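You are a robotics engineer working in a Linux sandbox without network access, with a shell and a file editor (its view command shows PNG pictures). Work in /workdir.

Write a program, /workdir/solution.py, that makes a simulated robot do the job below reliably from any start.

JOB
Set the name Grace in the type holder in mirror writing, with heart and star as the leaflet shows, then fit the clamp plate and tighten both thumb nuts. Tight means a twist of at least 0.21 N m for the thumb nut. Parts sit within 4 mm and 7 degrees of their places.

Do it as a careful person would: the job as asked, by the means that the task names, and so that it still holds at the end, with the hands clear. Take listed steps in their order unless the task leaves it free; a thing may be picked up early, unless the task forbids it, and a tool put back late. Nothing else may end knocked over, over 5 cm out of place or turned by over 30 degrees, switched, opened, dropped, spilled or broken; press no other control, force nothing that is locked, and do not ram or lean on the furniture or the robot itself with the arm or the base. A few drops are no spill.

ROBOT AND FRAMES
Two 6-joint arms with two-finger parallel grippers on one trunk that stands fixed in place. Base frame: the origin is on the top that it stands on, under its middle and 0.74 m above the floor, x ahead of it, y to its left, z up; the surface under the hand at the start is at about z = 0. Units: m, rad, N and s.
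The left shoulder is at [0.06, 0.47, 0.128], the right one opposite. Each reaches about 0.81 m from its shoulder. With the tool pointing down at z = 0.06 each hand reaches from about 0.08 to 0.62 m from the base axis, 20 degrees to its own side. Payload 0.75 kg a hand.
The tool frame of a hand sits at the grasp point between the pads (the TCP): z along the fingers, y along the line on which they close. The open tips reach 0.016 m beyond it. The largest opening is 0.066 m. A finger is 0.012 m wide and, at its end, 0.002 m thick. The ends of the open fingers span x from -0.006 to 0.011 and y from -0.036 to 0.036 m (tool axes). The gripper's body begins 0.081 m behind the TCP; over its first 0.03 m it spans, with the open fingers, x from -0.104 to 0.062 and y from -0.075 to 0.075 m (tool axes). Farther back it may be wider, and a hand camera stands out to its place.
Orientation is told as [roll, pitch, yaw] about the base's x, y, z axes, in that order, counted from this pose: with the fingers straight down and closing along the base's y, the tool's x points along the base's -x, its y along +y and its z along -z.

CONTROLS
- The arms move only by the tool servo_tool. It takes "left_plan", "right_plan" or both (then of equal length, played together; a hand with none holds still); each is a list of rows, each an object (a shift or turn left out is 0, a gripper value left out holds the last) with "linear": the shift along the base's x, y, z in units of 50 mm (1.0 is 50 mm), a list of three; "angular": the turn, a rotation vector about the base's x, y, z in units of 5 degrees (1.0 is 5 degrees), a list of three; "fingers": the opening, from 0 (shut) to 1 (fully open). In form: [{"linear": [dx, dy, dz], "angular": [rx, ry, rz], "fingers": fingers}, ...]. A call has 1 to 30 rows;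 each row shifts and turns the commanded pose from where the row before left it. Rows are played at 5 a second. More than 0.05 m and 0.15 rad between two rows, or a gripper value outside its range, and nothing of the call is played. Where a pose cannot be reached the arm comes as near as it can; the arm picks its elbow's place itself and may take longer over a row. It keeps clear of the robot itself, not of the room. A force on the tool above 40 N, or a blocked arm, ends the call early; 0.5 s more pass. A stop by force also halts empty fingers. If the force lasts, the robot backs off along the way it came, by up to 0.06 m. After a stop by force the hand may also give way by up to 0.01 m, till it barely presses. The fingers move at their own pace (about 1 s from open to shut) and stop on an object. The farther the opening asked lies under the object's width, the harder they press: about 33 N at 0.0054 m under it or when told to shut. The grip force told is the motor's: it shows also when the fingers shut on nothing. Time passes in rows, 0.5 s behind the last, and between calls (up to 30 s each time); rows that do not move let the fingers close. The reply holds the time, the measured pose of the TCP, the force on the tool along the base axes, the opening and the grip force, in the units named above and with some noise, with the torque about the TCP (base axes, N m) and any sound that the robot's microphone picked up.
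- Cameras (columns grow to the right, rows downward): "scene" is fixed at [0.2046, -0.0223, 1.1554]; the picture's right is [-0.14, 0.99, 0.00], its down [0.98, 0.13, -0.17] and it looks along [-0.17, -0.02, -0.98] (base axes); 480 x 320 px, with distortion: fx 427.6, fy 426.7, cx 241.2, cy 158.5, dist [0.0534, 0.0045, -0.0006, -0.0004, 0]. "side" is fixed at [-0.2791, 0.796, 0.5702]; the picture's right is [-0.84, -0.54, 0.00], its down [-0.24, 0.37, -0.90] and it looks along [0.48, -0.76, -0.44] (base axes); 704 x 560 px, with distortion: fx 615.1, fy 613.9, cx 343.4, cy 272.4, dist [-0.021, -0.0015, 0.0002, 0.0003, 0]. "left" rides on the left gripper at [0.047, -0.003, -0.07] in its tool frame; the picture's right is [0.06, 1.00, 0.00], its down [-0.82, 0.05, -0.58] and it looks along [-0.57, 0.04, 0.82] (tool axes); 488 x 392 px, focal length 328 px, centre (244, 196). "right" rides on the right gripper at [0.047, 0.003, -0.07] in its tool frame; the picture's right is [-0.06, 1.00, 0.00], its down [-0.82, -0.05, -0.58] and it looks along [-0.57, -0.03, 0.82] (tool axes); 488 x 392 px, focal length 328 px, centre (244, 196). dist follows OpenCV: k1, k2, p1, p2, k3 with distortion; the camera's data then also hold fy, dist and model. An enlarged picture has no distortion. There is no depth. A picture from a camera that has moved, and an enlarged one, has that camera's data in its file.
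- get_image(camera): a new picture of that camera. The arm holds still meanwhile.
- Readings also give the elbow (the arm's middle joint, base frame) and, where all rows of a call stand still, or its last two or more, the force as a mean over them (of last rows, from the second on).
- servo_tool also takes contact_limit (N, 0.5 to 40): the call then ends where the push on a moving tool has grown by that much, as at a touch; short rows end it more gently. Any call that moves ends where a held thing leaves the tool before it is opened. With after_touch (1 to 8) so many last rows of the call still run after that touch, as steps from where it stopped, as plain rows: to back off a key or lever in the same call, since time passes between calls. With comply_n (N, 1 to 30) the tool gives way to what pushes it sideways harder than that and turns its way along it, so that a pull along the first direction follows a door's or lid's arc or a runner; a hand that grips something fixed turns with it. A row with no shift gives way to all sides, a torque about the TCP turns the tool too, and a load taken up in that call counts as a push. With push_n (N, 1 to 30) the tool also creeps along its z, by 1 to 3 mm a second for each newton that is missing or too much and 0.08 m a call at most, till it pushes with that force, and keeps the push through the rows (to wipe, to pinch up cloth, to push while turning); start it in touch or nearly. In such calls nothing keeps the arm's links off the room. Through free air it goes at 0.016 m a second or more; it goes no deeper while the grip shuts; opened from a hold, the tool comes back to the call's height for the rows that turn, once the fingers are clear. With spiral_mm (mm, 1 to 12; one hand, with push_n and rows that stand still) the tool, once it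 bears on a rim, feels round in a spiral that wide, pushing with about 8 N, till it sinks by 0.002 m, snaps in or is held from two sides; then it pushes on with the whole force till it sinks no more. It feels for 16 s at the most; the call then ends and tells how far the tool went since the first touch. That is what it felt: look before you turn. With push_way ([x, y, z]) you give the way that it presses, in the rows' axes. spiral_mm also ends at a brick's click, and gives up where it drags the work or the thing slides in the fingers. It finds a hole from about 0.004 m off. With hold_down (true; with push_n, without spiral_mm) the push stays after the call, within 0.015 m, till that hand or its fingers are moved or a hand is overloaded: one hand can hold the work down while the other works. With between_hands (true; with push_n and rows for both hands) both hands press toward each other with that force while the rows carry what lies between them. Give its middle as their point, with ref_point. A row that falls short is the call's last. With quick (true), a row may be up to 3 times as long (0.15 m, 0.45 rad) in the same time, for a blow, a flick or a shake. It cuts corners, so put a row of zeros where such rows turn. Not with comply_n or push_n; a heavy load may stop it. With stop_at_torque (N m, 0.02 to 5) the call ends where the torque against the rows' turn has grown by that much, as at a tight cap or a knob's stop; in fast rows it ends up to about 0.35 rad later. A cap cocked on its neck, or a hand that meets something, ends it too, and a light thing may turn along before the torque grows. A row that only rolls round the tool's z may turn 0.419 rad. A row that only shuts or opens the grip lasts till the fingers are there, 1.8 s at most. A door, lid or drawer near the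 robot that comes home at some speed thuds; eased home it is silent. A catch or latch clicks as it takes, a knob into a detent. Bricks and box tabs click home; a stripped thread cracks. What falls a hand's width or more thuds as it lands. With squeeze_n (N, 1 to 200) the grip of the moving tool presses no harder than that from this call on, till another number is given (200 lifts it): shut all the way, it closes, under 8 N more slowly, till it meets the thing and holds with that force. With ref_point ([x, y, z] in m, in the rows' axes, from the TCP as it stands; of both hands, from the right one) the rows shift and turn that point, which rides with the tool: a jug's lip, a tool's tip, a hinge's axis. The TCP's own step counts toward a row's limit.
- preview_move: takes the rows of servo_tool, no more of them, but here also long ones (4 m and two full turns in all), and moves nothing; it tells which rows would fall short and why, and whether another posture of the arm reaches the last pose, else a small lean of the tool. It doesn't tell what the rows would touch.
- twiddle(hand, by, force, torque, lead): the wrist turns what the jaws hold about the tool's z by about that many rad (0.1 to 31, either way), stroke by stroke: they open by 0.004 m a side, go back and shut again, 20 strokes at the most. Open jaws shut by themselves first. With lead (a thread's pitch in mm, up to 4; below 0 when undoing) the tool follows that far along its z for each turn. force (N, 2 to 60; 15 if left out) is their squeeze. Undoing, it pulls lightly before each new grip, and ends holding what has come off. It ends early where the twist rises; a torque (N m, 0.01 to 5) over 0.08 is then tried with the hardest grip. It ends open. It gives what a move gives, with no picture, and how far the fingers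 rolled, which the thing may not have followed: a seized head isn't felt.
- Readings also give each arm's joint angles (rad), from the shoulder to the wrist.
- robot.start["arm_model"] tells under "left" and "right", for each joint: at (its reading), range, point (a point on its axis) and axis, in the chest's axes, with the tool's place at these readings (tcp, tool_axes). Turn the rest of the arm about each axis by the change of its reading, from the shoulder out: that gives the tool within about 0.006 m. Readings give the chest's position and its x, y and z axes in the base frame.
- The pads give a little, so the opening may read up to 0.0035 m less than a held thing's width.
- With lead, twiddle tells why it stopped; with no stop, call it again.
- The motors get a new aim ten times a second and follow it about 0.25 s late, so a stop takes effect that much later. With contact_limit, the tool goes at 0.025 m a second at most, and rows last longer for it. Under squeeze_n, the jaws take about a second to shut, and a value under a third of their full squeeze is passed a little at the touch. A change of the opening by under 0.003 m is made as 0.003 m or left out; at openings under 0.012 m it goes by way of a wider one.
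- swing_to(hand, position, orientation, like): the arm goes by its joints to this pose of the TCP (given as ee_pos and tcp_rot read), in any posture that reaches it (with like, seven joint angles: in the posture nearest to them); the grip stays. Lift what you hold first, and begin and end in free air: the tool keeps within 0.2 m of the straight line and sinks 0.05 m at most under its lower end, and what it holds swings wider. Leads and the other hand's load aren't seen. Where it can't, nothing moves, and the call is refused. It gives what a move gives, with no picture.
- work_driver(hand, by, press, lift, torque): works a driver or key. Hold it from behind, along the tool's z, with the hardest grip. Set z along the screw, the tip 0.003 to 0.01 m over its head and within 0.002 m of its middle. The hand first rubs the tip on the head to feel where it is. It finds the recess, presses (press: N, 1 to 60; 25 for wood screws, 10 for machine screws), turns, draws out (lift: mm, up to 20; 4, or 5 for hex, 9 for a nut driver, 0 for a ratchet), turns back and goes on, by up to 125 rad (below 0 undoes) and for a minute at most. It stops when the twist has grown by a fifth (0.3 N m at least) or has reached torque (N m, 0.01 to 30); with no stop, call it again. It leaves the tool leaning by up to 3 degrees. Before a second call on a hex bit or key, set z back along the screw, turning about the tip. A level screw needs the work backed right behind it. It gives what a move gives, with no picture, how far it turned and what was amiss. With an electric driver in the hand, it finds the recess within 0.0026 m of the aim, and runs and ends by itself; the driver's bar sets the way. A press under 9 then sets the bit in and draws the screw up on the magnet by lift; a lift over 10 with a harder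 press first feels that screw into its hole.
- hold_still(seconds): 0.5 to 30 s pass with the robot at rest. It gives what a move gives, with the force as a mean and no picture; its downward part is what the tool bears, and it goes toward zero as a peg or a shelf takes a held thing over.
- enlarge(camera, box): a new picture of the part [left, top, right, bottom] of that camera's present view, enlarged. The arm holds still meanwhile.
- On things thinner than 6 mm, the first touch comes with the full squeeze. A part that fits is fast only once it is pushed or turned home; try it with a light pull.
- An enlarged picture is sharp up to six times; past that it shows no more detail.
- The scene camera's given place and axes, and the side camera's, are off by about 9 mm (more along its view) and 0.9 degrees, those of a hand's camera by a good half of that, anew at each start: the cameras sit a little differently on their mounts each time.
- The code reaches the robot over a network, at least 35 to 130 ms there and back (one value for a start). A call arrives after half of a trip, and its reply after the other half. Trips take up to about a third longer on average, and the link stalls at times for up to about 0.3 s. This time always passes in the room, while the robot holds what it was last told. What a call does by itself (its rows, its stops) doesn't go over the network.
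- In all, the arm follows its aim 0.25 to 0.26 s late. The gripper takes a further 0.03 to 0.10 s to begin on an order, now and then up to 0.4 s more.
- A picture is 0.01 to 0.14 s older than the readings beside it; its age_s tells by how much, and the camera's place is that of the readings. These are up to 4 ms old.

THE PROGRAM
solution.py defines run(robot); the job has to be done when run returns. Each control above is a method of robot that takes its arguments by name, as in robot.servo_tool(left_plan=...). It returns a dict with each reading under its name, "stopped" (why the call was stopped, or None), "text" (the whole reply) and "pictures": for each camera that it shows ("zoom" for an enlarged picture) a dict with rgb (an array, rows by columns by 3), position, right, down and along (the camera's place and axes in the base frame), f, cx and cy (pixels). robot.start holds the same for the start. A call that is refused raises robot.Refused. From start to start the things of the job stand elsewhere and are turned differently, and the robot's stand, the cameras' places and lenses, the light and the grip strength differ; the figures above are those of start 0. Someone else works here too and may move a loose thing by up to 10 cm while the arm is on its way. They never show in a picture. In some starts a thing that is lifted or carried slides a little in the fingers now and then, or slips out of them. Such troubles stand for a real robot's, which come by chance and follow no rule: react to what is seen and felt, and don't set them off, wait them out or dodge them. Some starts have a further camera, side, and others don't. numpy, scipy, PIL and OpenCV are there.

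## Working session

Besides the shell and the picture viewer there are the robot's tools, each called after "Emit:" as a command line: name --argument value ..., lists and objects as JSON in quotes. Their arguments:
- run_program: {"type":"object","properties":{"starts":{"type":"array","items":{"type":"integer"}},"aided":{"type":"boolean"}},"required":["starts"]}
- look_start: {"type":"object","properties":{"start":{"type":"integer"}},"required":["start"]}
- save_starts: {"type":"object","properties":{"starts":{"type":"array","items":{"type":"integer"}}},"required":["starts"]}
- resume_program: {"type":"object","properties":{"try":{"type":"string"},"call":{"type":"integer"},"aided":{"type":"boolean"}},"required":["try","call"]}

Start 0 reads:
time: 0.0
left_ee_pos: [0.3452, 0.4199, 0.2681]
left_tcp_rot: [0.002, 0.007, -0.002]
left_ft_force: [0.2, 0.1, 0.2]
left_ft_torque: [0.01, 0.0, 0.01]
left_gripper_width: 0.0659
left_gripper_force: 0.1
left_joint angles: [0.175, -0.218, 0.0, 1.676, -0.002, 1.691, 0.173]
left_elbow: [0.0529, 0.4711, 0.4339]
right_ee_pos: [0.396, -0.4703, 0.2044]
right_tcp_rot: [-0.002, 0.01, 0.004]
right_ft_force: [0.7, 0.0, -0.9]
right_ft_torque: [0.01, 0.02, 0.0]
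right_gripper_width: 0.0659
right_gripper_force: 0.0
right_joint angles: [0.0, -0.066, 0.0, 1.728, -0.002, 1.491, -0.003]
right_elbow: [0.0989, -0.4703, 0.4311]
chest position: [0.0002, 0.0003, 0.1279]
chest axes: [[1.0, 0.0, 0.0], [0.0, 1.0, 0.0], [0.0, 0.0, 1.0]]
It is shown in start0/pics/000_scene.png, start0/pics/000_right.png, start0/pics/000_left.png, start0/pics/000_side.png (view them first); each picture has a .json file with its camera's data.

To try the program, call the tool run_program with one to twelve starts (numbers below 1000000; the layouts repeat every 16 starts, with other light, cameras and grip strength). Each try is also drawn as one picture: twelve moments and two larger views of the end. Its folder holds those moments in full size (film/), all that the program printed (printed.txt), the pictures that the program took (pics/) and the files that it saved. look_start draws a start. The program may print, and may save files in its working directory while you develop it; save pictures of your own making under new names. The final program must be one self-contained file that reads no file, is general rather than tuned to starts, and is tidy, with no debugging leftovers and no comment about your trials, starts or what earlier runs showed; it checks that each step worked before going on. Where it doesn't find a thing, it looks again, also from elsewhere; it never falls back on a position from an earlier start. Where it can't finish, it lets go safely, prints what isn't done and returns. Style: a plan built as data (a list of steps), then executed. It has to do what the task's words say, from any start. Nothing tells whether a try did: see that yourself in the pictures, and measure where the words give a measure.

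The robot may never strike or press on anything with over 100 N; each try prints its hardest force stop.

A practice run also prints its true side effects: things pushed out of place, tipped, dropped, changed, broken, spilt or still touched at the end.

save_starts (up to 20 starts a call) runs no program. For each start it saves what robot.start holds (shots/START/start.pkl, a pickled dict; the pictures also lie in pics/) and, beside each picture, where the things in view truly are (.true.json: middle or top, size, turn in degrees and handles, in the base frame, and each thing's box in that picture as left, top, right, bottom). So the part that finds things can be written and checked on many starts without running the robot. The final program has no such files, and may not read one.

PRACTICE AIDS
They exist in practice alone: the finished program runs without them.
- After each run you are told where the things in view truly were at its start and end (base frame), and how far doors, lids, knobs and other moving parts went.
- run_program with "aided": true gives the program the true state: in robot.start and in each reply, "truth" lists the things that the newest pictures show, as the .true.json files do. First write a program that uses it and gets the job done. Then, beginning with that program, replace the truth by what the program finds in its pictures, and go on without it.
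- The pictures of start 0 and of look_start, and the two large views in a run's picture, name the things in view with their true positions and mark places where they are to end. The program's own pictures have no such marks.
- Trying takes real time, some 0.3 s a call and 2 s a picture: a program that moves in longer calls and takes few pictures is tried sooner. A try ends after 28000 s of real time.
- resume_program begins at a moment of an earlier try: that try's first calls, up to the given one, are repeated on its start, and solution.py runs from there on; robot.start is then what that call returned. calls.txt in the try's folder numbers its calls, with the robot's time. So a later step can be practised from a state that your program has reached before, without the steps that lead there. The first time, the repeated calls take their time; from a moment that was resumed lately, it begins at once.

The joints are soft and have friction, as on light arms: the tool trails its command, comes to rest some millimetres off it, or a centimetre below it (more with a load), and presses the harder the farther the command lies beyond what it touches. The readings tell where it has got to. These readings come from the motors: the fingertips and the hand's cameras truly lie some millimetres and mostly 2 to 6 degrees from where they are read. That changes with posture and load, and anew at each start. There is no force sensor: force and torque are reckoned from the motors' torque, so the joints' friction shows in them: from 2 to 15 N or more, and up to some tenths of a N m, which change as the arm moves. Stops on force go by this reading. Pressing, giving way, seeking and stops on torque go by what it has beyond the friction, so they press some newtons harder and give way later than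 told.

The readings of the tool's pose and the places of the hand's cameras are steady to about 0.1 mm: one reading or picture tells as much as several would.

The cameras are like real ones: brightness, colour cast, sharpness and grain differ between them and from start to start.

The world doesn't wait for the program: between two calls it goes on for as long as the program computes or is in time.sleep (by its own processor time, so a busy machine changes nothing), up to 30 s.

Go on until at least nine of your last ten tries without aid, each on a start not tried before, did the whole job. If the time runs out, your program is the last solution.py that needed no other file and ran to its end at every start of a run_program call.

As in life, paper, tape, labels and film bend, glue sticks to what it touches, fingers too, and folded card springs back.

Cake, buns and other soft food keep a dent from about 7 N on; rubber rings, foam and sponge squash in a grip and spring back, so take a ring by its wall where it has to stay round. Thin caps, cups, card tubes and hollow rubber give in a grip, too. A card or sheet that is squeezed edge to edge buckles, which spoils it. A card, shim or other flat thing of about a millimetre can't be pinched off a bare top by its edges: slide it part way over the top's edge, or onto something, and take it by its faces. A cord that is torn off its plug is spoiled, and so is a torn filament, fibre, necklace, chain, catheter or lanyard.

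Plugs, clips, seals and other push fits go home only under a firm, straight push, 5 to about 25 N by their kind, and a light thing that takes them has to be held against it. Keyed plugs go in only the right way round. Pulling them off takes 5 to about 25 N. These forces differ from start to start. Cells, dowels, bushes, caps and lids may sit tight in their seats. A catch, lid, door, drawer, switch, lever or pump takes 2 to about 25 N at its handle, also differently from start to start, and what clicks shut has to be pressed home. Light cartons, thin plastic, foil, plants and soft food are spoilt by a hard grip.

```bash
cd /workdir; ls -laR . | head -60; cat start0/pics/*.json; nproc; free -g; python3 -c "import cv2, scipy, numpy; print(cv2.__version__, scipy.__version__, numpy.__version__)"
```

```text
.:
total 16
drwxr-xr-x  4 agent agent 4096 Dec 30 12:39 .
drwxr-xr-x 22 root  root  4096 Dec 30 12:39 ..
drwxr-xr-x  2 agent agent 4096 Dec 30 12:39 pics
drwxr-xr-x  3 agent agent 4096 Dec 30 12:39 start0

./pics:
total 8
drwxr-xr-x 2 agent agent 4096 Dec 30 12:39 .
drwxr-xr-x 4 agent agent 4096 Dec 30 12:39 ..

./start0:
total 12
drwxr-xr-x 3 agent agent 4096 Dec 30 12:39 .
drwxr-xr-x 4 agent agent 4096 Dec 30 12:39 ..
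drwxr-xr-x 2 agent agent 4096 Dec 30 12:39 pics

./start0/pics:
total 1244
drwxr-xr-x 2 agent agent   4096 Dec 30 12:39 .
drwxr-xr-x 3 agent agent   4096 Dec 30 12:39 ..
-rw-r--r-- 1 agent agent    196 Jan  1  1970 000_left.json
-rw-r--r-- 1 agent agent 222333 Jan  1  1970 000_left.png
-rw-r--r-- 1 agent agent    200 Jan  1  1970 000_right.json
-rw-r--r-- 1 agent agent 245340 Jan  1  1970 000_right.png
-rw-r--r-- 1 agent agent    278 Jan  1  1970 000_scene.json
-rw-r--r-- 1 agent agent 228341 Jan  1  1970 000_scene.png
-rw-r--r-- 1 agent agent    277 Jan  1  1970 000_side.json
-rw-r--r-- 1 agent agent 545509 Jan  1  1970 000_side.png
{"position": [0.298, 0.4163, 0.3379], "right": [-0.0582, 0.9983, 0.0032], "down": [0.8205, 0.046, 0.5697], "along": [0.5686, 0.0358, -0.8218], "f": 328.4, "cx": 244.0, "cy": 196.0, "age_s": 0.022}{"position": [0.3498, -0.4676, 0.2748], "right": [0.0577, 0.9984, -0.0021], "down": [0.8227, -0.0463, 0.5666], "along": [0.5656, -0.0343, -0.824], "f": 328.4, "cx": 244.0, "cy": 196.0, "age_s": 0.035}{"position": [0.2046, -0.0223, 1.1554], "right": [-0.1362, 0.9907, 0.0], "down": [0.9757, 0.1341, -0.1735], "along": [-0.1719, -0.0236, -0.9848], "f": 427.6, "cx": 241.2, "cy": 158.5, "fy": 426.7, "dist": [0.0534, 0.0045, -0.0006, -0.0004, 0], "model": "radial", "age_s": 0.031}{"position": [-0.2791, 0.796, 0.5702], "right": [-0.8445, -0.5356, 0.0], "down": [-0.2375, 0.3744, -0.8964], "along": [0.4801, -0.7569, -0.4433], "f": 615.1, "cx": 343.4, "cy": 272.4, "fy": 613.9, "dist": [-0.021, -0.0015, 0.0002, 0.0003, 0], "model": "radial", "age_s": 0.024}2
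               total        used        free      shared  buff/cache   available
Mem:               3           0           3           0           0           3
Swap:              0           0           0
4.12.0 1.16.1 2.3.5
```

View /workdir/start0/pics/000_scene.png

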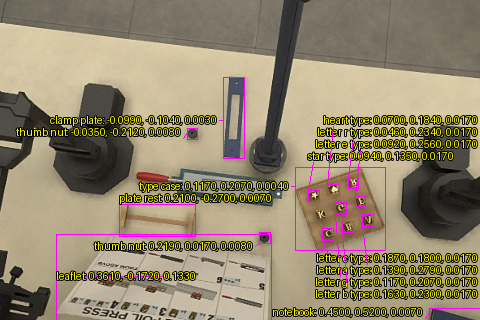

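View /workdir/start0/pics/000_right.png

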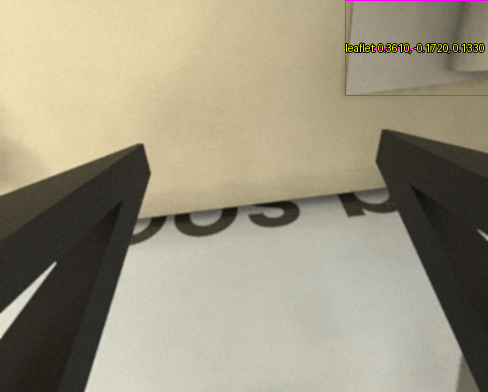

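View /workdir/start0/pics/000_left.png

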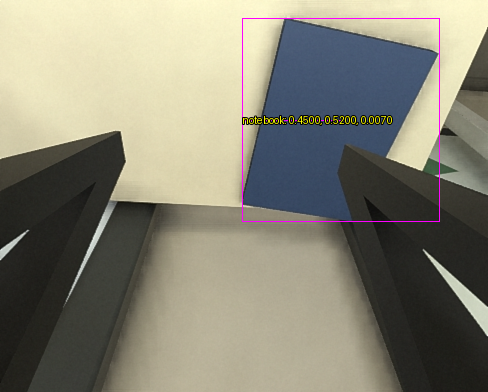

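View /workdir/start0/pics/000_side.png

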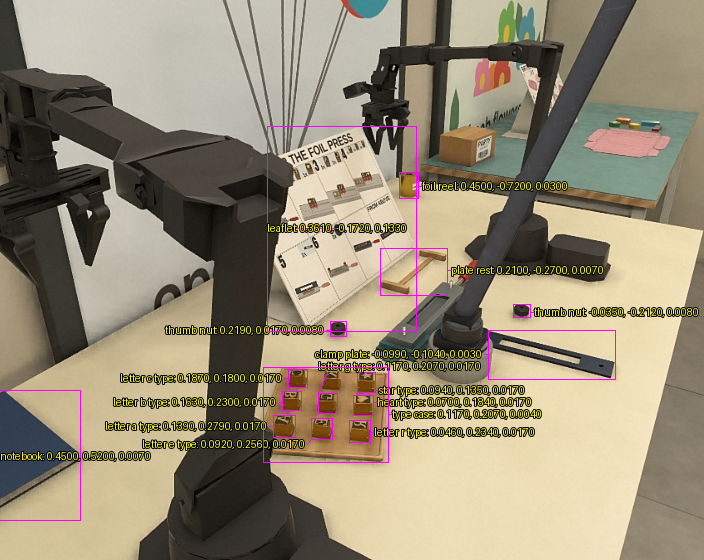

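Emit:
save_starts --starts '[0,1,2,3,4,5,6,7,8,9,10,11,12,13,14,15]'

```text
shots/0: start.pkl, pics/000_scene.true.json, pics/000_right.true.json, pics/000_left.true.json, pics/000_side.true.json
shots/1: start.pkl, pics/000_scene.true.json, pics/000_right.true.json, pics/000_left.true.json, pics/000_side.true.json
shots/2: start.pkl, pics/000_scene.true.json, pics/000_right.true.json, pics/000_left.true.json, pics/000_side.true.json
shots/3: start.pkl, pics/000_scene.true.json, pics/000_right.true.json, pics/000_left.true.json, pics/000_side.true.json
shots/4: start.pkl, pics/000_scene.true.json, pics/000_right.true.json, pics/000_left.true.json, pics/000_side.true.json
shots/5: start.pkl, pics/000_scene.true.json, pics/000_right.true.json, pics/000_left.true.json, pics/000_side.true.json
shots/6: start.pkl, pics/000_scene.true.json, pics/000_right.true.json, pics/000_left.true.json, pics/000_side.true.json
shots/7: start.pkl, pics/000_scene.true.json, pics/000_right.true.json, pics/000_left.true.json, pics/000_side.true.json
shots/8: start.pkl, pics/000_scene.true.json, pics/000_right.true.json, pics/000_left.true.json, pics/000_side.true.json
shots/9: start.pkl, pics/000_scene.true.json, pics/000_right.true.json, pics/000_left.true.json, pics/000_side.true.json
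shots/10: start.pkl, pics/000_scene.true.json, pics/000_right.true.json, pics/000_left.true.json, pics/000_side.true.json
shots/11: start.pkl, pics/000_scene.true.json, pics/000_right.true.json, pics/000_left.true.json, pics/000_side.true.json
shots/12: start.pkl, pics/000_scene.true.json, pics/000_right.true.json, pics/000_left.true.json, pics/000_side.true.json
shots/13: start.pkl, pics/000_scene.true.json, pics/000_right.true.json, pics/000_left.true.json, pics/000_side.true.json
shots/14: start.pkl, pics/000_scene.true.json, pics/000_right.true.json, pics/000_left.true.json, pics/000_side.true.json
shots/15: start.pkl, pics/000_scene.true.json, pics/000_right.true.json, pics/000_left.true.json, pics/000_side.true.json
```

Emit:
look_start --start 1

```text
time: 0.0
left_ee_pos: [0.3461, 0.078, 0.2397]
left_tcp_rot: [0.012, 0.009, -0.002]
left_ft_force: [-0.3, -0.5, 0.0]
left_ft_torque: [-0.02, -0.01, -0.02]
left_gripper_width: 0.0659
left_gripper_force: 0.0
left_joint angles: [0.941, 0.511, 0.0, 0.794, 0.0, 1.852, 0.937]
left_elbow: [0.177, 0.3089, 0.361]
right_ee_pos: [0.292, -0.2004, 0.2872]
right_tcp_rot: [-0.006, 0.007, 0.002]
right_ft_force: [0.4, 0.4, 0.0]
right_ft_torque: [0.01, -0.01, -0.01]
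right_gripper_width: 0.0659
right_gripper_force: 0.0
right_joint angles: [0.859, 0.012, 0.0, 1.358, 0.002, 1.78, 0.857]
right_elbow: [0.101, -0.4221, 0.4271]
chest position: [-0.0002, 0.0002, 0.1281]
chest axes: [[1.0, 0.0, 0.0], [0.0, 1.0, 0.0], [0.0, 0.0, 1.0]]
pictures: runs/002_start1/pics/000_scene.png, runs/002_start1/pics/000_right.png, runs/002_start1/pics/000_left.png, runs/002_start1/pics/000_side.png
```

```bash
cd /workdir; ls -R shots/0 runs; cat shots/0/pics/000_scene.true.json; echo; cat shots/0/pics/000_side.true.json; python3 -c "
import pickle
d=pickle.load(open('shots/0/start.pkl','rb'))
for k,v in d.items():
    if k=='pictures':
        for c,p in v.items(): print(c,{a:(b if a!='rgb' else b.shape) for a,b in p.items()})
    else: print(k,repr(v))
"
```

```text
runs:
002_start1

runs/002_start1:
pics

runs/002_start1/pics:
000_left.json
000_left.png
000_right.json
000_right.png
000_scene.json
000_scene.png
000_side.json
000_side.png

shots/0:
pics
start.pkl

shots/0/pics:
000_left.json
000_left.png
000_left.true.json
000_right.json
000_right.png
000_right.true.json
000_scene.json
000_scene.png
000_scene.true.json
000_side.json
000_side.png
000_side.true.json
{"time_s": 0.0, "things": [{"name": "star type", "centre": [0.094, 0.135, 0.017], "size": [0.02, 0.026, 0.023], "yaw": -64.0, "tilt": 0, "foot_top_z": [0.005, 0.028], "box": [308, 190, 319, 201]}, {"name": "letter e type", "centre": [0.092, 0.256, 0.017], "size": [0.015, 0.026, 0.023], "yaw": -67.0, "tilt": 0, "foot_top_z": [0.005, 0.028], "box": [355, 196, 365, 206]}, {"name": "letter c type", "centre": [0.187, 0.18, 0.017], "size": [0.017, 0.026, 0.023], "yaw": -64.0, "tilt": 0, "foot_top_z": [0.005, 0.028], "box": [322, 228, 333, 240]}, {"name": "letter a type", "centre": [0.139, 0.279, 0.017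], "size": [0.019, 0.026, 0.023], "yaw": -67.0, "tilt": 0, "foot_top_z": [0.005, 0.028], "box": [362, 214, 373, 226]}, {"name": "letter r type", "centre": [0.046, 0.234, 0.017], "size": [0.017, 0.026, 0.023], "yaw": -67.0, "tilt": 0, "foot_top_z": [0.005, 0.028], "box": [348, 177, 358, 188]}, {"name": "letter g type", "centre": [0.117, 0.207, 0.017], "size": [0.018, 0.026, 0.023], "yaw": -61.0, "tilt": 0, "foot_top_z": [0.005, 0.028], "box": [335, 202, 346, 214]}, {"name": "heart type", "centre": [0.07, 0.184, 0.017], "size": [0.02, 0.026, 0.023], "yaw": -61.0, "tilt": 0, "foot_top_z": [0.005, 0.028], "box": [327, 184, 339, 195]}, {"name": "clamp plate", "centre": [-0.099, -0.104, 0.003], "size": [0.231, 0.044, 0.005], "yaw": 4.0, "tilt": 0, "foot_top_z": [0.0, 0.005], "box": [223, 77, 244, 158]}, {"name": "thumb nut", "centre": [0.219, 0.017, 0.008], "size": [0.028, 0.028, 0.016], "yaw": -115.0, "tilt": 0, "foot_top_z": [0.0, 0.016], "box": [259, 232, 270, 243]}, {"name": "thumb nut", "centre": [-0.035, -0.212, 0.008], "size": [0.028, 0.028, 0.016], "yaw": -129.0, "tilt": 0, "foot_top_z": [0.0, 0.016], "box": [187, 128, 197, 139]}, {"name": "notebook", "centre": [0.45, 0.52, 0.007], "size": [0.148, 0.21, 0.014], "yaw": -97.0, "tilt": 0, "foot_top_z": [0.0, 0.014], "box": [429, 308, 488, 324]}, {"name": "foil reel", "centre": [0.45, -0.72, 0.03], "size": [0.05, 0.049, 0.06], "yaw": -83.0, "tilt": 0, "foot_top_z": [0.0, 0.06]}, {"name": "leaflet", "centre": [0.361, -0.172, 0.133], "size": [0.42, 0.193, 0.265], "yaw": -91.0, "tilt": 0, "foot_top_z": [0.0, 0.265], "box": [56, 234, 271, 323]}, {"name": "plate rest", "centre": [0.21, -0.27, 0.007], "size": [0.192, 0.06, 0.014], "yaw": -90.0, "tilt": 0, "foot_top_z": [0.0, 0.014], "box": [119, 204, 195, 236]}, {"name": "letter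 b type", "centre": [0.163, 0.23, 0.017], "size": [0.016, 0.026, 0.023], "yaw": -61.0, "tilt": 0, "foot_top_z": [0.005, 0.028], "box": [342, 221, 353, 232]}, {"name": "type case", "centre": [0.117, 0.207, 0.004], "size": [0.19, 0.17, 0.008], "yaw": -64.0, "tilt": 0, "foot_top_z": [0.0, 0.008], "box": [295, 167, 385, 250]}]}
{"time_s": 0.0, "things": [{"name": "star type", "centre": [0.094, 0.135, 0.017], "size": [0.02, 0.026, 0.023], "yaw": -64.0, "tilt": 0, "foot_top_z": [0.005, 0.028], "box": [357, 372, 375, 392]}, {"name": "letter e type", "centre": [0.092, 0.256, 0.017], "size": [0.015, 0.026, 0.023], "yaw": -67.0, "tilt": 0, "foot_top_z": [0.005, 0.028], "box": [311, 418, 332, 439]}, {"name": "letter c type", "centre": [0.187, 0.18, 0.017], "size": [0.017, 0.026, 0.023], "yaw": -64.0, "tilt": 0, "foot_top_z": [0.005, 0.028], "box": [288, 369, 307, 387]}, {"name": "letter a type", "centre": [0.139, 0.279, 0.017], "size": [0.019, 0.026, 0.023], "yaw": -67.0, "tilt": 0, "foot_top_z": [0.005, 0.028], "box": [273, 415, 295, 437]}, {"name": "letter r type", "centre": [0.046, 0.234, 0.017], "size": [0.017, 0.026, 0.023], "yaw": -67.0, "tilt": 0, "foot_top_z": [0.005, 0.028], "box": [349, 420, 370, 442]}, {"name": "letter g type", "centre": [0.117, 0.207, 0.017], "size": [0.018, 0.026, 0.023], "yaw": -61.0, "tilt": 0, "foot_top_z": [0.005, 0.028], "box": [318, 393, 337, 413]}, {"name": "heart type", "centre": [0.07, 0.184, 0.017], "size": [0.02, 0.026, 0.023], "yaw": -61.0, "tilt": 0, "foot_top_z": [0.005, 0.028], "box": [353, 395, 373, 415]}, {"name": "clamp plate", "centre": [-0.099, -0.104, 0.003], "size": [0.231, 0.044, 0.005], "yaw": 4.0, "tilt": 0, "foot_top_z": [0.0, 0.005], "box": [488, 330, 615, 379]}, {"name": "thumb nut", "centre": [0.219, 0.017, 0.008], "size":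 [0.028, 0.028, 0.016], "yaw": -115.0, "tilt": 0, "foot_top_z": [0.0, 0.016], "box": [330, 321, 346, 336]}, {"name": "thumb nut", "centre": [-0.035, -0.212, 0.008], "size": [0.028, 0.028, 0.016], "yaw": -129.0, "tilt": 0, "foot_top_z": [0.0, 0.016], "box": [513, 304, 530, 317]}, {"name": "notebook", "centre": [0.45, 0.52, 0.007], "size": [0.148, 0.21, 0.014], "yaw": -97.0, "tilt": 0, "foot_top_z": [0.0, 0.014], "box": [-20, 390, 80, 520]}, {"name": "foil reel", "centre": [0.45, -0.72, 0.03], "size": [0.05, 0.049, 0.06], "yaw": -83.0, "tilt": 0, "foot_top_z": [0.0, 0.06], "box": [399, 172, 418, 198]}, {"name": "leaflet", "centre": [0.361, -0.172, 0.133], "size": [0.42, 0.193, 0.265], "yaw": -91.0, "tilt": 0, "foot_top_z": [0.0, 0.265], "box": [267, 126, 416, 331]}, {"name": "plate rest", "centre": [0.21, -0.27, 0.007], "size": [0.192, 0.06, 0.014], "yaw": -90.0, "tilt": 0, "foot_top_z": [0.0, 0.014], "box": [380, 248, 447, 295]}, {"name": "letter b type", "centre": [0.163, 0.23, 0.017], "size": [0.016, 0.026, 0.023], "yaw": -61.0, "tilt": 0, "foot_top_z": [0.005, 0.028], "box": [282, 391, 301, 410]}, {"name": "type case", "centre": [0.117, 0.207, 0.004], "size": [0.19, 0.17, 0.008], "yaw": -64.0, "tilt": 0, "foot_top_z": [0.0, 0.008], "box": [263, 367, 388, 462]}]}stopped None
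text 'time: 0.0\nleft_ee_pos: [0.3452, 0.4199, 0.2681]\nleft_tcp_rot: [0.002, 0.007, -0.002]\nleft_ft_force: [0.2, 0.1, 0.2]\nleft_ft_torque: [0.01, 0.0, 0.01]\nleft_gripper_width: 0.0659\nleft_gripper_force: 0.1\nleft_joint angles: [0.175, -0.218, 0.0, 1.676, -0.002, 1.691, 0.173]\nleft_elbow: [0.0529, 0.4711, 0.4339]\nright_ee_pos: [0.396, -0.4703, 0.2044]\nright_tcp_rot: [-0.002, 0.01, 0.004]\nright_ft_force: [0.7, 0.0, -0.9]\nright_ft_torque: [0.01, 0.02, 0.0]\nright_gripper_width: 0.0659\nright_gripper_force: 0.0\nright_joint angles: [0.0, -0.066, 0.0, 1.728, -0.002, 1.491, -0.003]\nright_elbow: [0.0989, -0.4703, 0.4311]\nchest position: [0.0002, 0.0003, 0.1279]\nchest axes: [[1.0, 0.0, 0.0], [0.0, 1.0, 0.0], [0.0, 0.0, 1.0]]'
time 0.0
left_ee_pos [0.3452, 0.4199, 0.2681]
left_tcp_rot [0.002, 0.007, -0.002]
left_ft_force [0.2, 0.1, 0.2]
left_ft_torque [0.01, 0.0, 0.01]
left_gripper_width 0.0659
left_gripper_force 0.1
left_joint angles [0.175, -0.218, 0.0, 1.676, -0.002, 1.691, 0.173]
left_elbow [0.0529, 0.4711, 0.4339]
right_ee_pos [0.396, -0.4703, 0.2044]
right_tcp_rot [-0.002, 0.01, 0.004]
right_ft_force [0.7, 0.0, -0.9]
right_ft_torque [0.01, 0.02, 0.0]
right_gripper_width 0.0659
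right_gripper_force 0.0
right_joint angles [0.0, -0.066, 0.0, 1.728, -0.002, 1.491, -0.003]
right_elbow [0.0989, -0.4703, 0.4311]
chest position [0.0002, 0.0003, 0.1279]
chest axes [[1.0, 0.0, 0.0], [0.0, 1.0, 0.0], [0.0, 0.0, 1.0]]
scene {'position': array([ 0.2046, -0.0223,  1.1554]), 'right': array([-0.1362,  0.9907,  0.    ]), 'down': array([ 0.9757,  0.1341, -0.1735]), 'along': array([-0.1719, -0.0236, -0.9848]), 'f': 427.6, 'cx': 241.2, 'cy': 158.5, 'fy': 426.7, 'dist': array([ 0.0534,  0.0045, -0.0006, -0.0004,  0.    ]), 'model': 'radial', 'age_s': 0.031, 'rgb': (320, 480, 3)}
right {'position': array([ 0.3498, -0.4676,  0.2748]), 'right': array([ 0.0577,  0.9984, -0.0021]), 'down': array([ 0.8227, -0.0463,  0.5666]), 'along': array([ 0.5656, -0.0343, -0.824 ]), 'f': 328.4, 'cx': 244.0, 'cy': 196.0, 'age_s': 0.035, 'rgb': (392, 488, 3)}
left {'position': array([0.298 , 0.4163, 0.3379]), 'right': array([-0.0582,  0.9983,  0.0032]), 'down': array([0.8205, 0.046 , 0.5697]), 'along': array([ 0.5686,  0.0358, -0.8218]), 'f': 328.4, 'cx': 244.0, 'cy': 196.0, 'age_s': 0.022, 'rgb': (392, 488, 3)}
side {'position': array([-0.2791,  0.796 ,  0.5702]), 'right': array([-0.8445, -0.5356,  0.    ]), 'down': array([-0.2375,  0.3744, -0.8964]), 'along': array([ 0.4801, -0.7569, -0.4433]), 'f': 615.1, 'cx': 343.4, 'cy': 272.4, 'fy': 613.9, 'dist': array([-0.021 , -0.0015,  0.0002,  0.0003,  0.    ]), 'model': 'radial', 'age_s': 0.024, 'rgb': (560, 704, 3)}
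arm_model {'left': {'at': [0.17471, -0.21886, 0.0, 1.67604, -0.00122, 1.69175, 0.17296], 'range': [[-3.05433, 3.05433], [-1.81514, 1.22173], [0.0, 0.0], [0.03491, 3.10669], [-3.05433, 3.05433], [-1.8326, 2.19911], [-3.05433, 3.05433]], 'point': [[0.06, 0.47, -0.048], [0.06, 0.47, 0.0], [0.06, 0.47, 0.0], [0.0531, 0.4712, 0.3058], [0.2488, 0.4367, 0.3285], [0.3466, 0.4194, 0.3398], [0.3459, 0.4197, 0.2351]], 'axis': [[0.0, 0.0, -1.0], [0.1738, 0.9848, 0.0], [0.0, 0.0, 0.0], [0.1738, 0.9848, 0.0], [-0.9784, 0.1727, -0.1134], [0.1737, 0.9848, 0.0012], [0.007, -0.0024, 1.0]], 'slides': [False, False, False, False, False, False, False], 'tcp': [0.3453, 0.4199, 0.1401], 'tool_axes': [[-1.0, 0.0009, 0.0062], [0.0009, 1.0, 0.0024], [-0.0062, 0.0024, -1.0]]}, 'right': {'at': [0.00052, -0.06667, 0.0, 1.72823, -0.00192, 1.49103, -0.00314], 'range': [[-3.05433, 3.05433], [-1.81514, 1.22173], [0.0, 0.0], [0.03491, 3.10669], [-3.05433, 3.05433], [-1.8326, 2.19911], [-3.05433, 3.05433]], 'point': [[0.06, -0.47, -0.048], [0.06, -0.47, 0.0], [0.06, -0.47, 0.0], [0.0994, -0.47, 0.3033], [0.2986, -0.4699, 0.2852], [0.3982, -0.4698, 0.2761], [0.397, -0.47, 0.1714]], 'axis': [[0.0, 0.0, 1.0], [-0.0005, 1.0, 0.0], [0.0, 0.0, 0.0], [-0.0005, 1.0, 0.0], [0.9959, 0.0005, -0.0907], [-0.0007, 1.0, -0.0018], [-0.011, -0.0018, -0.9999]], 'slides': [False, False, False, False, False, False, False], 'tcp': [0.3961, -0.4702, 0.0764], 'tool_axes': [[-0.9999, -0.003, 0.0102], [-0.0031, 1.0, -0.0018], [-0.0102, -0.0018, -0.9999]]}}
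```

```bash
cd /workdir; mkdir -p tmp; python3 -c "
import pickle,cv2,numpy as np,json
ims=[]
for s in range(16):
    d=pickle.load(open(f'shots/{s}/start.pkl','rb'))
    p=d['pictures']
    print(s,list(p), p['scene']['rgb'].shape, p['scene']['position'],p['scene']['along'],p['scene']['right'],p['scene']['f'], d['left_ee_pos'],d['right_ee_pos'], d['arm_model']['left']['point'][1], d['chest position'])
    if 'side' in p: print('    side',p['side']['position'],p['side']['rgb'].shape,p['side']['f'])
    im=p['scene']['rgb'].copy()
    im=cv2.resize(im,(480,320))
    cv2.putText(im,str(s),(5,20),0,0.7,(255,0,0),2)
    ims.append(im)
for k in range(2):
    g=np.vstack([np.hstack(ims[k*8+r*3:min(k*8+r*3+3,k*8+8)]+([np.zeros_like(ims[0])] if r==2 else [])) for r in range(3)])
    cv2.imwrite(f'tmp/scenes{k}.png',g[:,:,::-1])
"
```

```text
0 ['scene', 'right', 'left', 'side'] (320, 480, 3) [ 0.2046 -0.0223  1.1554] [-0.1719 -0.0236 -0.9848] [-0.1362  0.9907  0.    ] 427.6 [0.3452, 0.4199, 0.2681] [0.396, -0.4703, 0.2044] [0.06, 0.47, 0.0] [0.0002, 0.0003, 0.1279]
    side [-0.2791  0.796   0.5702] (560, 704, 3) 615.1
1 ['scene', 'right', 'left', 'side'] (320, 480, 3) [-0.0724 -0.1219  1.3372] [ 0.2823  0.0223 -0.9591] [ 0.0787 -0.9969  0.    ] 427.6 [0.3461, 0.078, 0.2397] [0.292, -0.2004, 0.2872] [0.06, 0.47, 0.0] [-0.0002, 0.0002, 0.1281]
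    side [ 0.6337 -0.8915  0.3325] (560, 704, 3) 737.5
2 ['scene', 'right', 'left', 'side'] (320, 480, 3) [ 0.0514 -0.2421  1.034 ] [ 0.2113  0.2532 -0.9441] [ 0.7678 -0.6407  0.    ] 378.5 [0.3641, 0.2558, 0.2216] [0.2881, -0.0302, 0.2189] [0.06, 0.47, 0.0] [-0.0002, 0.0, 0.1282]
    side [-0.2651  0.6217  0.358 ] (560, 704, 3) 753.6
3 ['scene', 'right', 'left', 'side'] (320, 480, 3) [-0.2558  0.0742  1.2952] [ 0.3788 -0.1117 -0.9187] [-0.2828 -0.9592  0.    ] 427.6 [0.3156, 0.161, 0.2515] [0.3148, -0.1639, 0.274] [0.06, 0.47, 0.0] [0.0001, 0.0, 0.1278]
    side [-0.228   0.5829  0.5195] (560, 704, 3) 753.6
4 ['scene', 'right', 'left', 'side'] (320, 480, 3) [ 0.0251 -0.0494  1.0574] [ 0.1592  0.0127 -0.9872] [ 0.0794 -0.9968  0.    ] 368.0 [0.3732, 0.1905, 0.2207] [0.3375, -0.1079, 0.2203] [0.06, 0.47, 0.0] [-0.0001, 0.0, 0.1279]
    side [-0.4574  0.4208  0.449 ] (560, 704, 3) 753.6
5 ['scene', 'right', 'left', 'side'] (320, 480, 3) [-0.1967 -0.0737  1.3041] [ 0.2807  0.0207 -0.9596] [ 0.0736 -0.9973  0.    ] 427.6 [0.3318, 0.1251, 0.2205] [0.3303, -0.1274, 0.2209] [0.06, 0.47, 0.0] [0.0001, 0.0, 0.128]
    side [-0.59    0.6922  0.5894] (560, 704, 3) 753.6
6 ['scene', 'right', 'left', 'side'] (320, 480, 3) [ 0.0117 -0.2872  0.9861] [ 0.2641  0.2009 -0.9433] [ 0.6056 -0.7958  0.    ] 403.8 [0.3192, 0.1529, 0.2211] [0.3361, -0.1109, 0.2208] [0.06, 0.47, 0.0] [-0.0, -0.0001, 0.1281]
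    side [-0.4003 -1.0923  0.5443] (560, 704, 3) 753.6
7 ['scene', 'right', 'left', 'side'] (320, 480, 3) [-0.1346  0.0184  1.3028] [ 0.3083 -0.0495 -0.95  ] [-0.1587 -0.9873  0.    ] 427.6 [0.2715, 0.1027, 0.28] [0.3348, -0.1156, 0.2201] [0.06, 0.47, 0.0] [-0.0001, -0.0002, 0.1278]
    side [-0.1611  0.5851  0.4329] (560, 704, 3) 736.4
8 ['scene', 'right', 'left', 'side'] (320, 480, 3) [-0.0295  0.0037  1.0085] [ 0.2151 -0.1023 -0.9712] [-0.4294 -0.9031  0.    ] 427.6 [0.3467, 0.0737, 0.2197] [0.3694, -0.1965, 0.2213] [0.06, 0.47, 0.0] [-0.0002, -0.0001, 0.1281]
    side [-0.3923  0.3958  0.4189] (560, 704, 3) 753.5
9 ['scene', 'right', 'left', 'side'] (320, 480, 3) [-0.053   0.0396  1.0116] [ 0.2717 -0.1564 -0.9496] [-0.4988 -0.8667  0.    ] 273.9 [0.3438, 0.0866, 0.2514] [0.3373, -0.2905, 0.2549] [0.06, 0.47, 0.0] [-0.0, 0.0001, 0.1281]
    side [-0.1761  0.5845  0.5247] (560, 704, 3) 720.5
10 ['scene', 'right', 'left', 'side'] (320, 480, 3) [-0.0046  0.1996  1.3109] [ 0.1921 -0.2121 -0.9582] [-0.7411 -0.6714  0.    ] 406.1 [0.3369, 0.1099, 0.2206] [0.2967, -0.1936, 0.2672] [0.06, 0.47, 0.0] [0.0, -0.0001, 0.128]
    side [-0.5247  0.6961  0.6584] (560, 704, 3) 753.6
11 ['scene', 'right', 'left', 'side'] (320, 480, 3) [-0.1746 -0.2784  1.2463] [ 0.3855  0.1793 -0.9051] [ 0.4217 -0.9067  0.    ] 427.6 [0.2801, 0.076, 0.2767] [0.3842, -0.2398, 0.2209] [0.06, 0.47, 0.0] [-0.0, -0.0, 0.128]
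    side [-0.2658  0.4371  0.3638] (560, 704, 3) 753.6
12 ['scene', 'right', 'left', 'side'] (320, 480, 3) [-0.0975 -0.1288  1.3462] [ 0.2337  0.043  -0.9714] [ 0.1809 -0.9835  0.    ] 427.6 [0.3219, 0.1489, 0.2214] [0.3285, -0.1324, 0.2205] [0.06, 0.47, 0.0] [-0.0001, -0.0001, 0.128]
    side [-0.8786  1.064   0.5804] (560, 704, 3) 753.6
13 ['scene', 'right', 'left', 'side'] (320, 480, 3) [-0.1063 -0.0703  1.3451] [ 0.2613 -0.0564 -0.9636] [-0.2109 -0.9775  0.    ] 427.6 [0.2842, 0.0596, 0.2682] [0.3033, -0.1833, 0.2842] [0.06, 0.47, 0.0] [-0.0001, -0.0, 0.1279]
    side [ 0.1554 -0.9852  0.4001] (560, 704, 3) 712.4
14 ['scene', 'right', 'left', 'side'] (320, 480, 3) [ 0.101  -0.1096  1.0157] [ 0.1378  0.015  -0.9903] [ 0.1081 -0.9941  0.    ] 346.4 [0.3401, 0.1012, 0.2202] [0.3479, -0.2318, 0.2216] [0.06, 0.47, 0.0] [-0.0, 0.0, 0.128]
    side [-0.576   0.6236  0.6443] (560, 704, 3) 753.6
15 ['scene', 'right', 'left', 'side'] (320, 480, 3) [ 0.0591 -0.138   1.0324] [ 0.1653  0.1219 -0.9787] [ 0.5933 -0.805   0.    ] 419.0 [0.3288, 0.1317, 0.2205] [0.3329, -0.1202, 0.2598] [0.06, 0.47, 0.0] [-0.0, 0.0001, 0.1282]
    side [-0.3963  0.4956  0.3396] (560, 704, 3) 753.6
```

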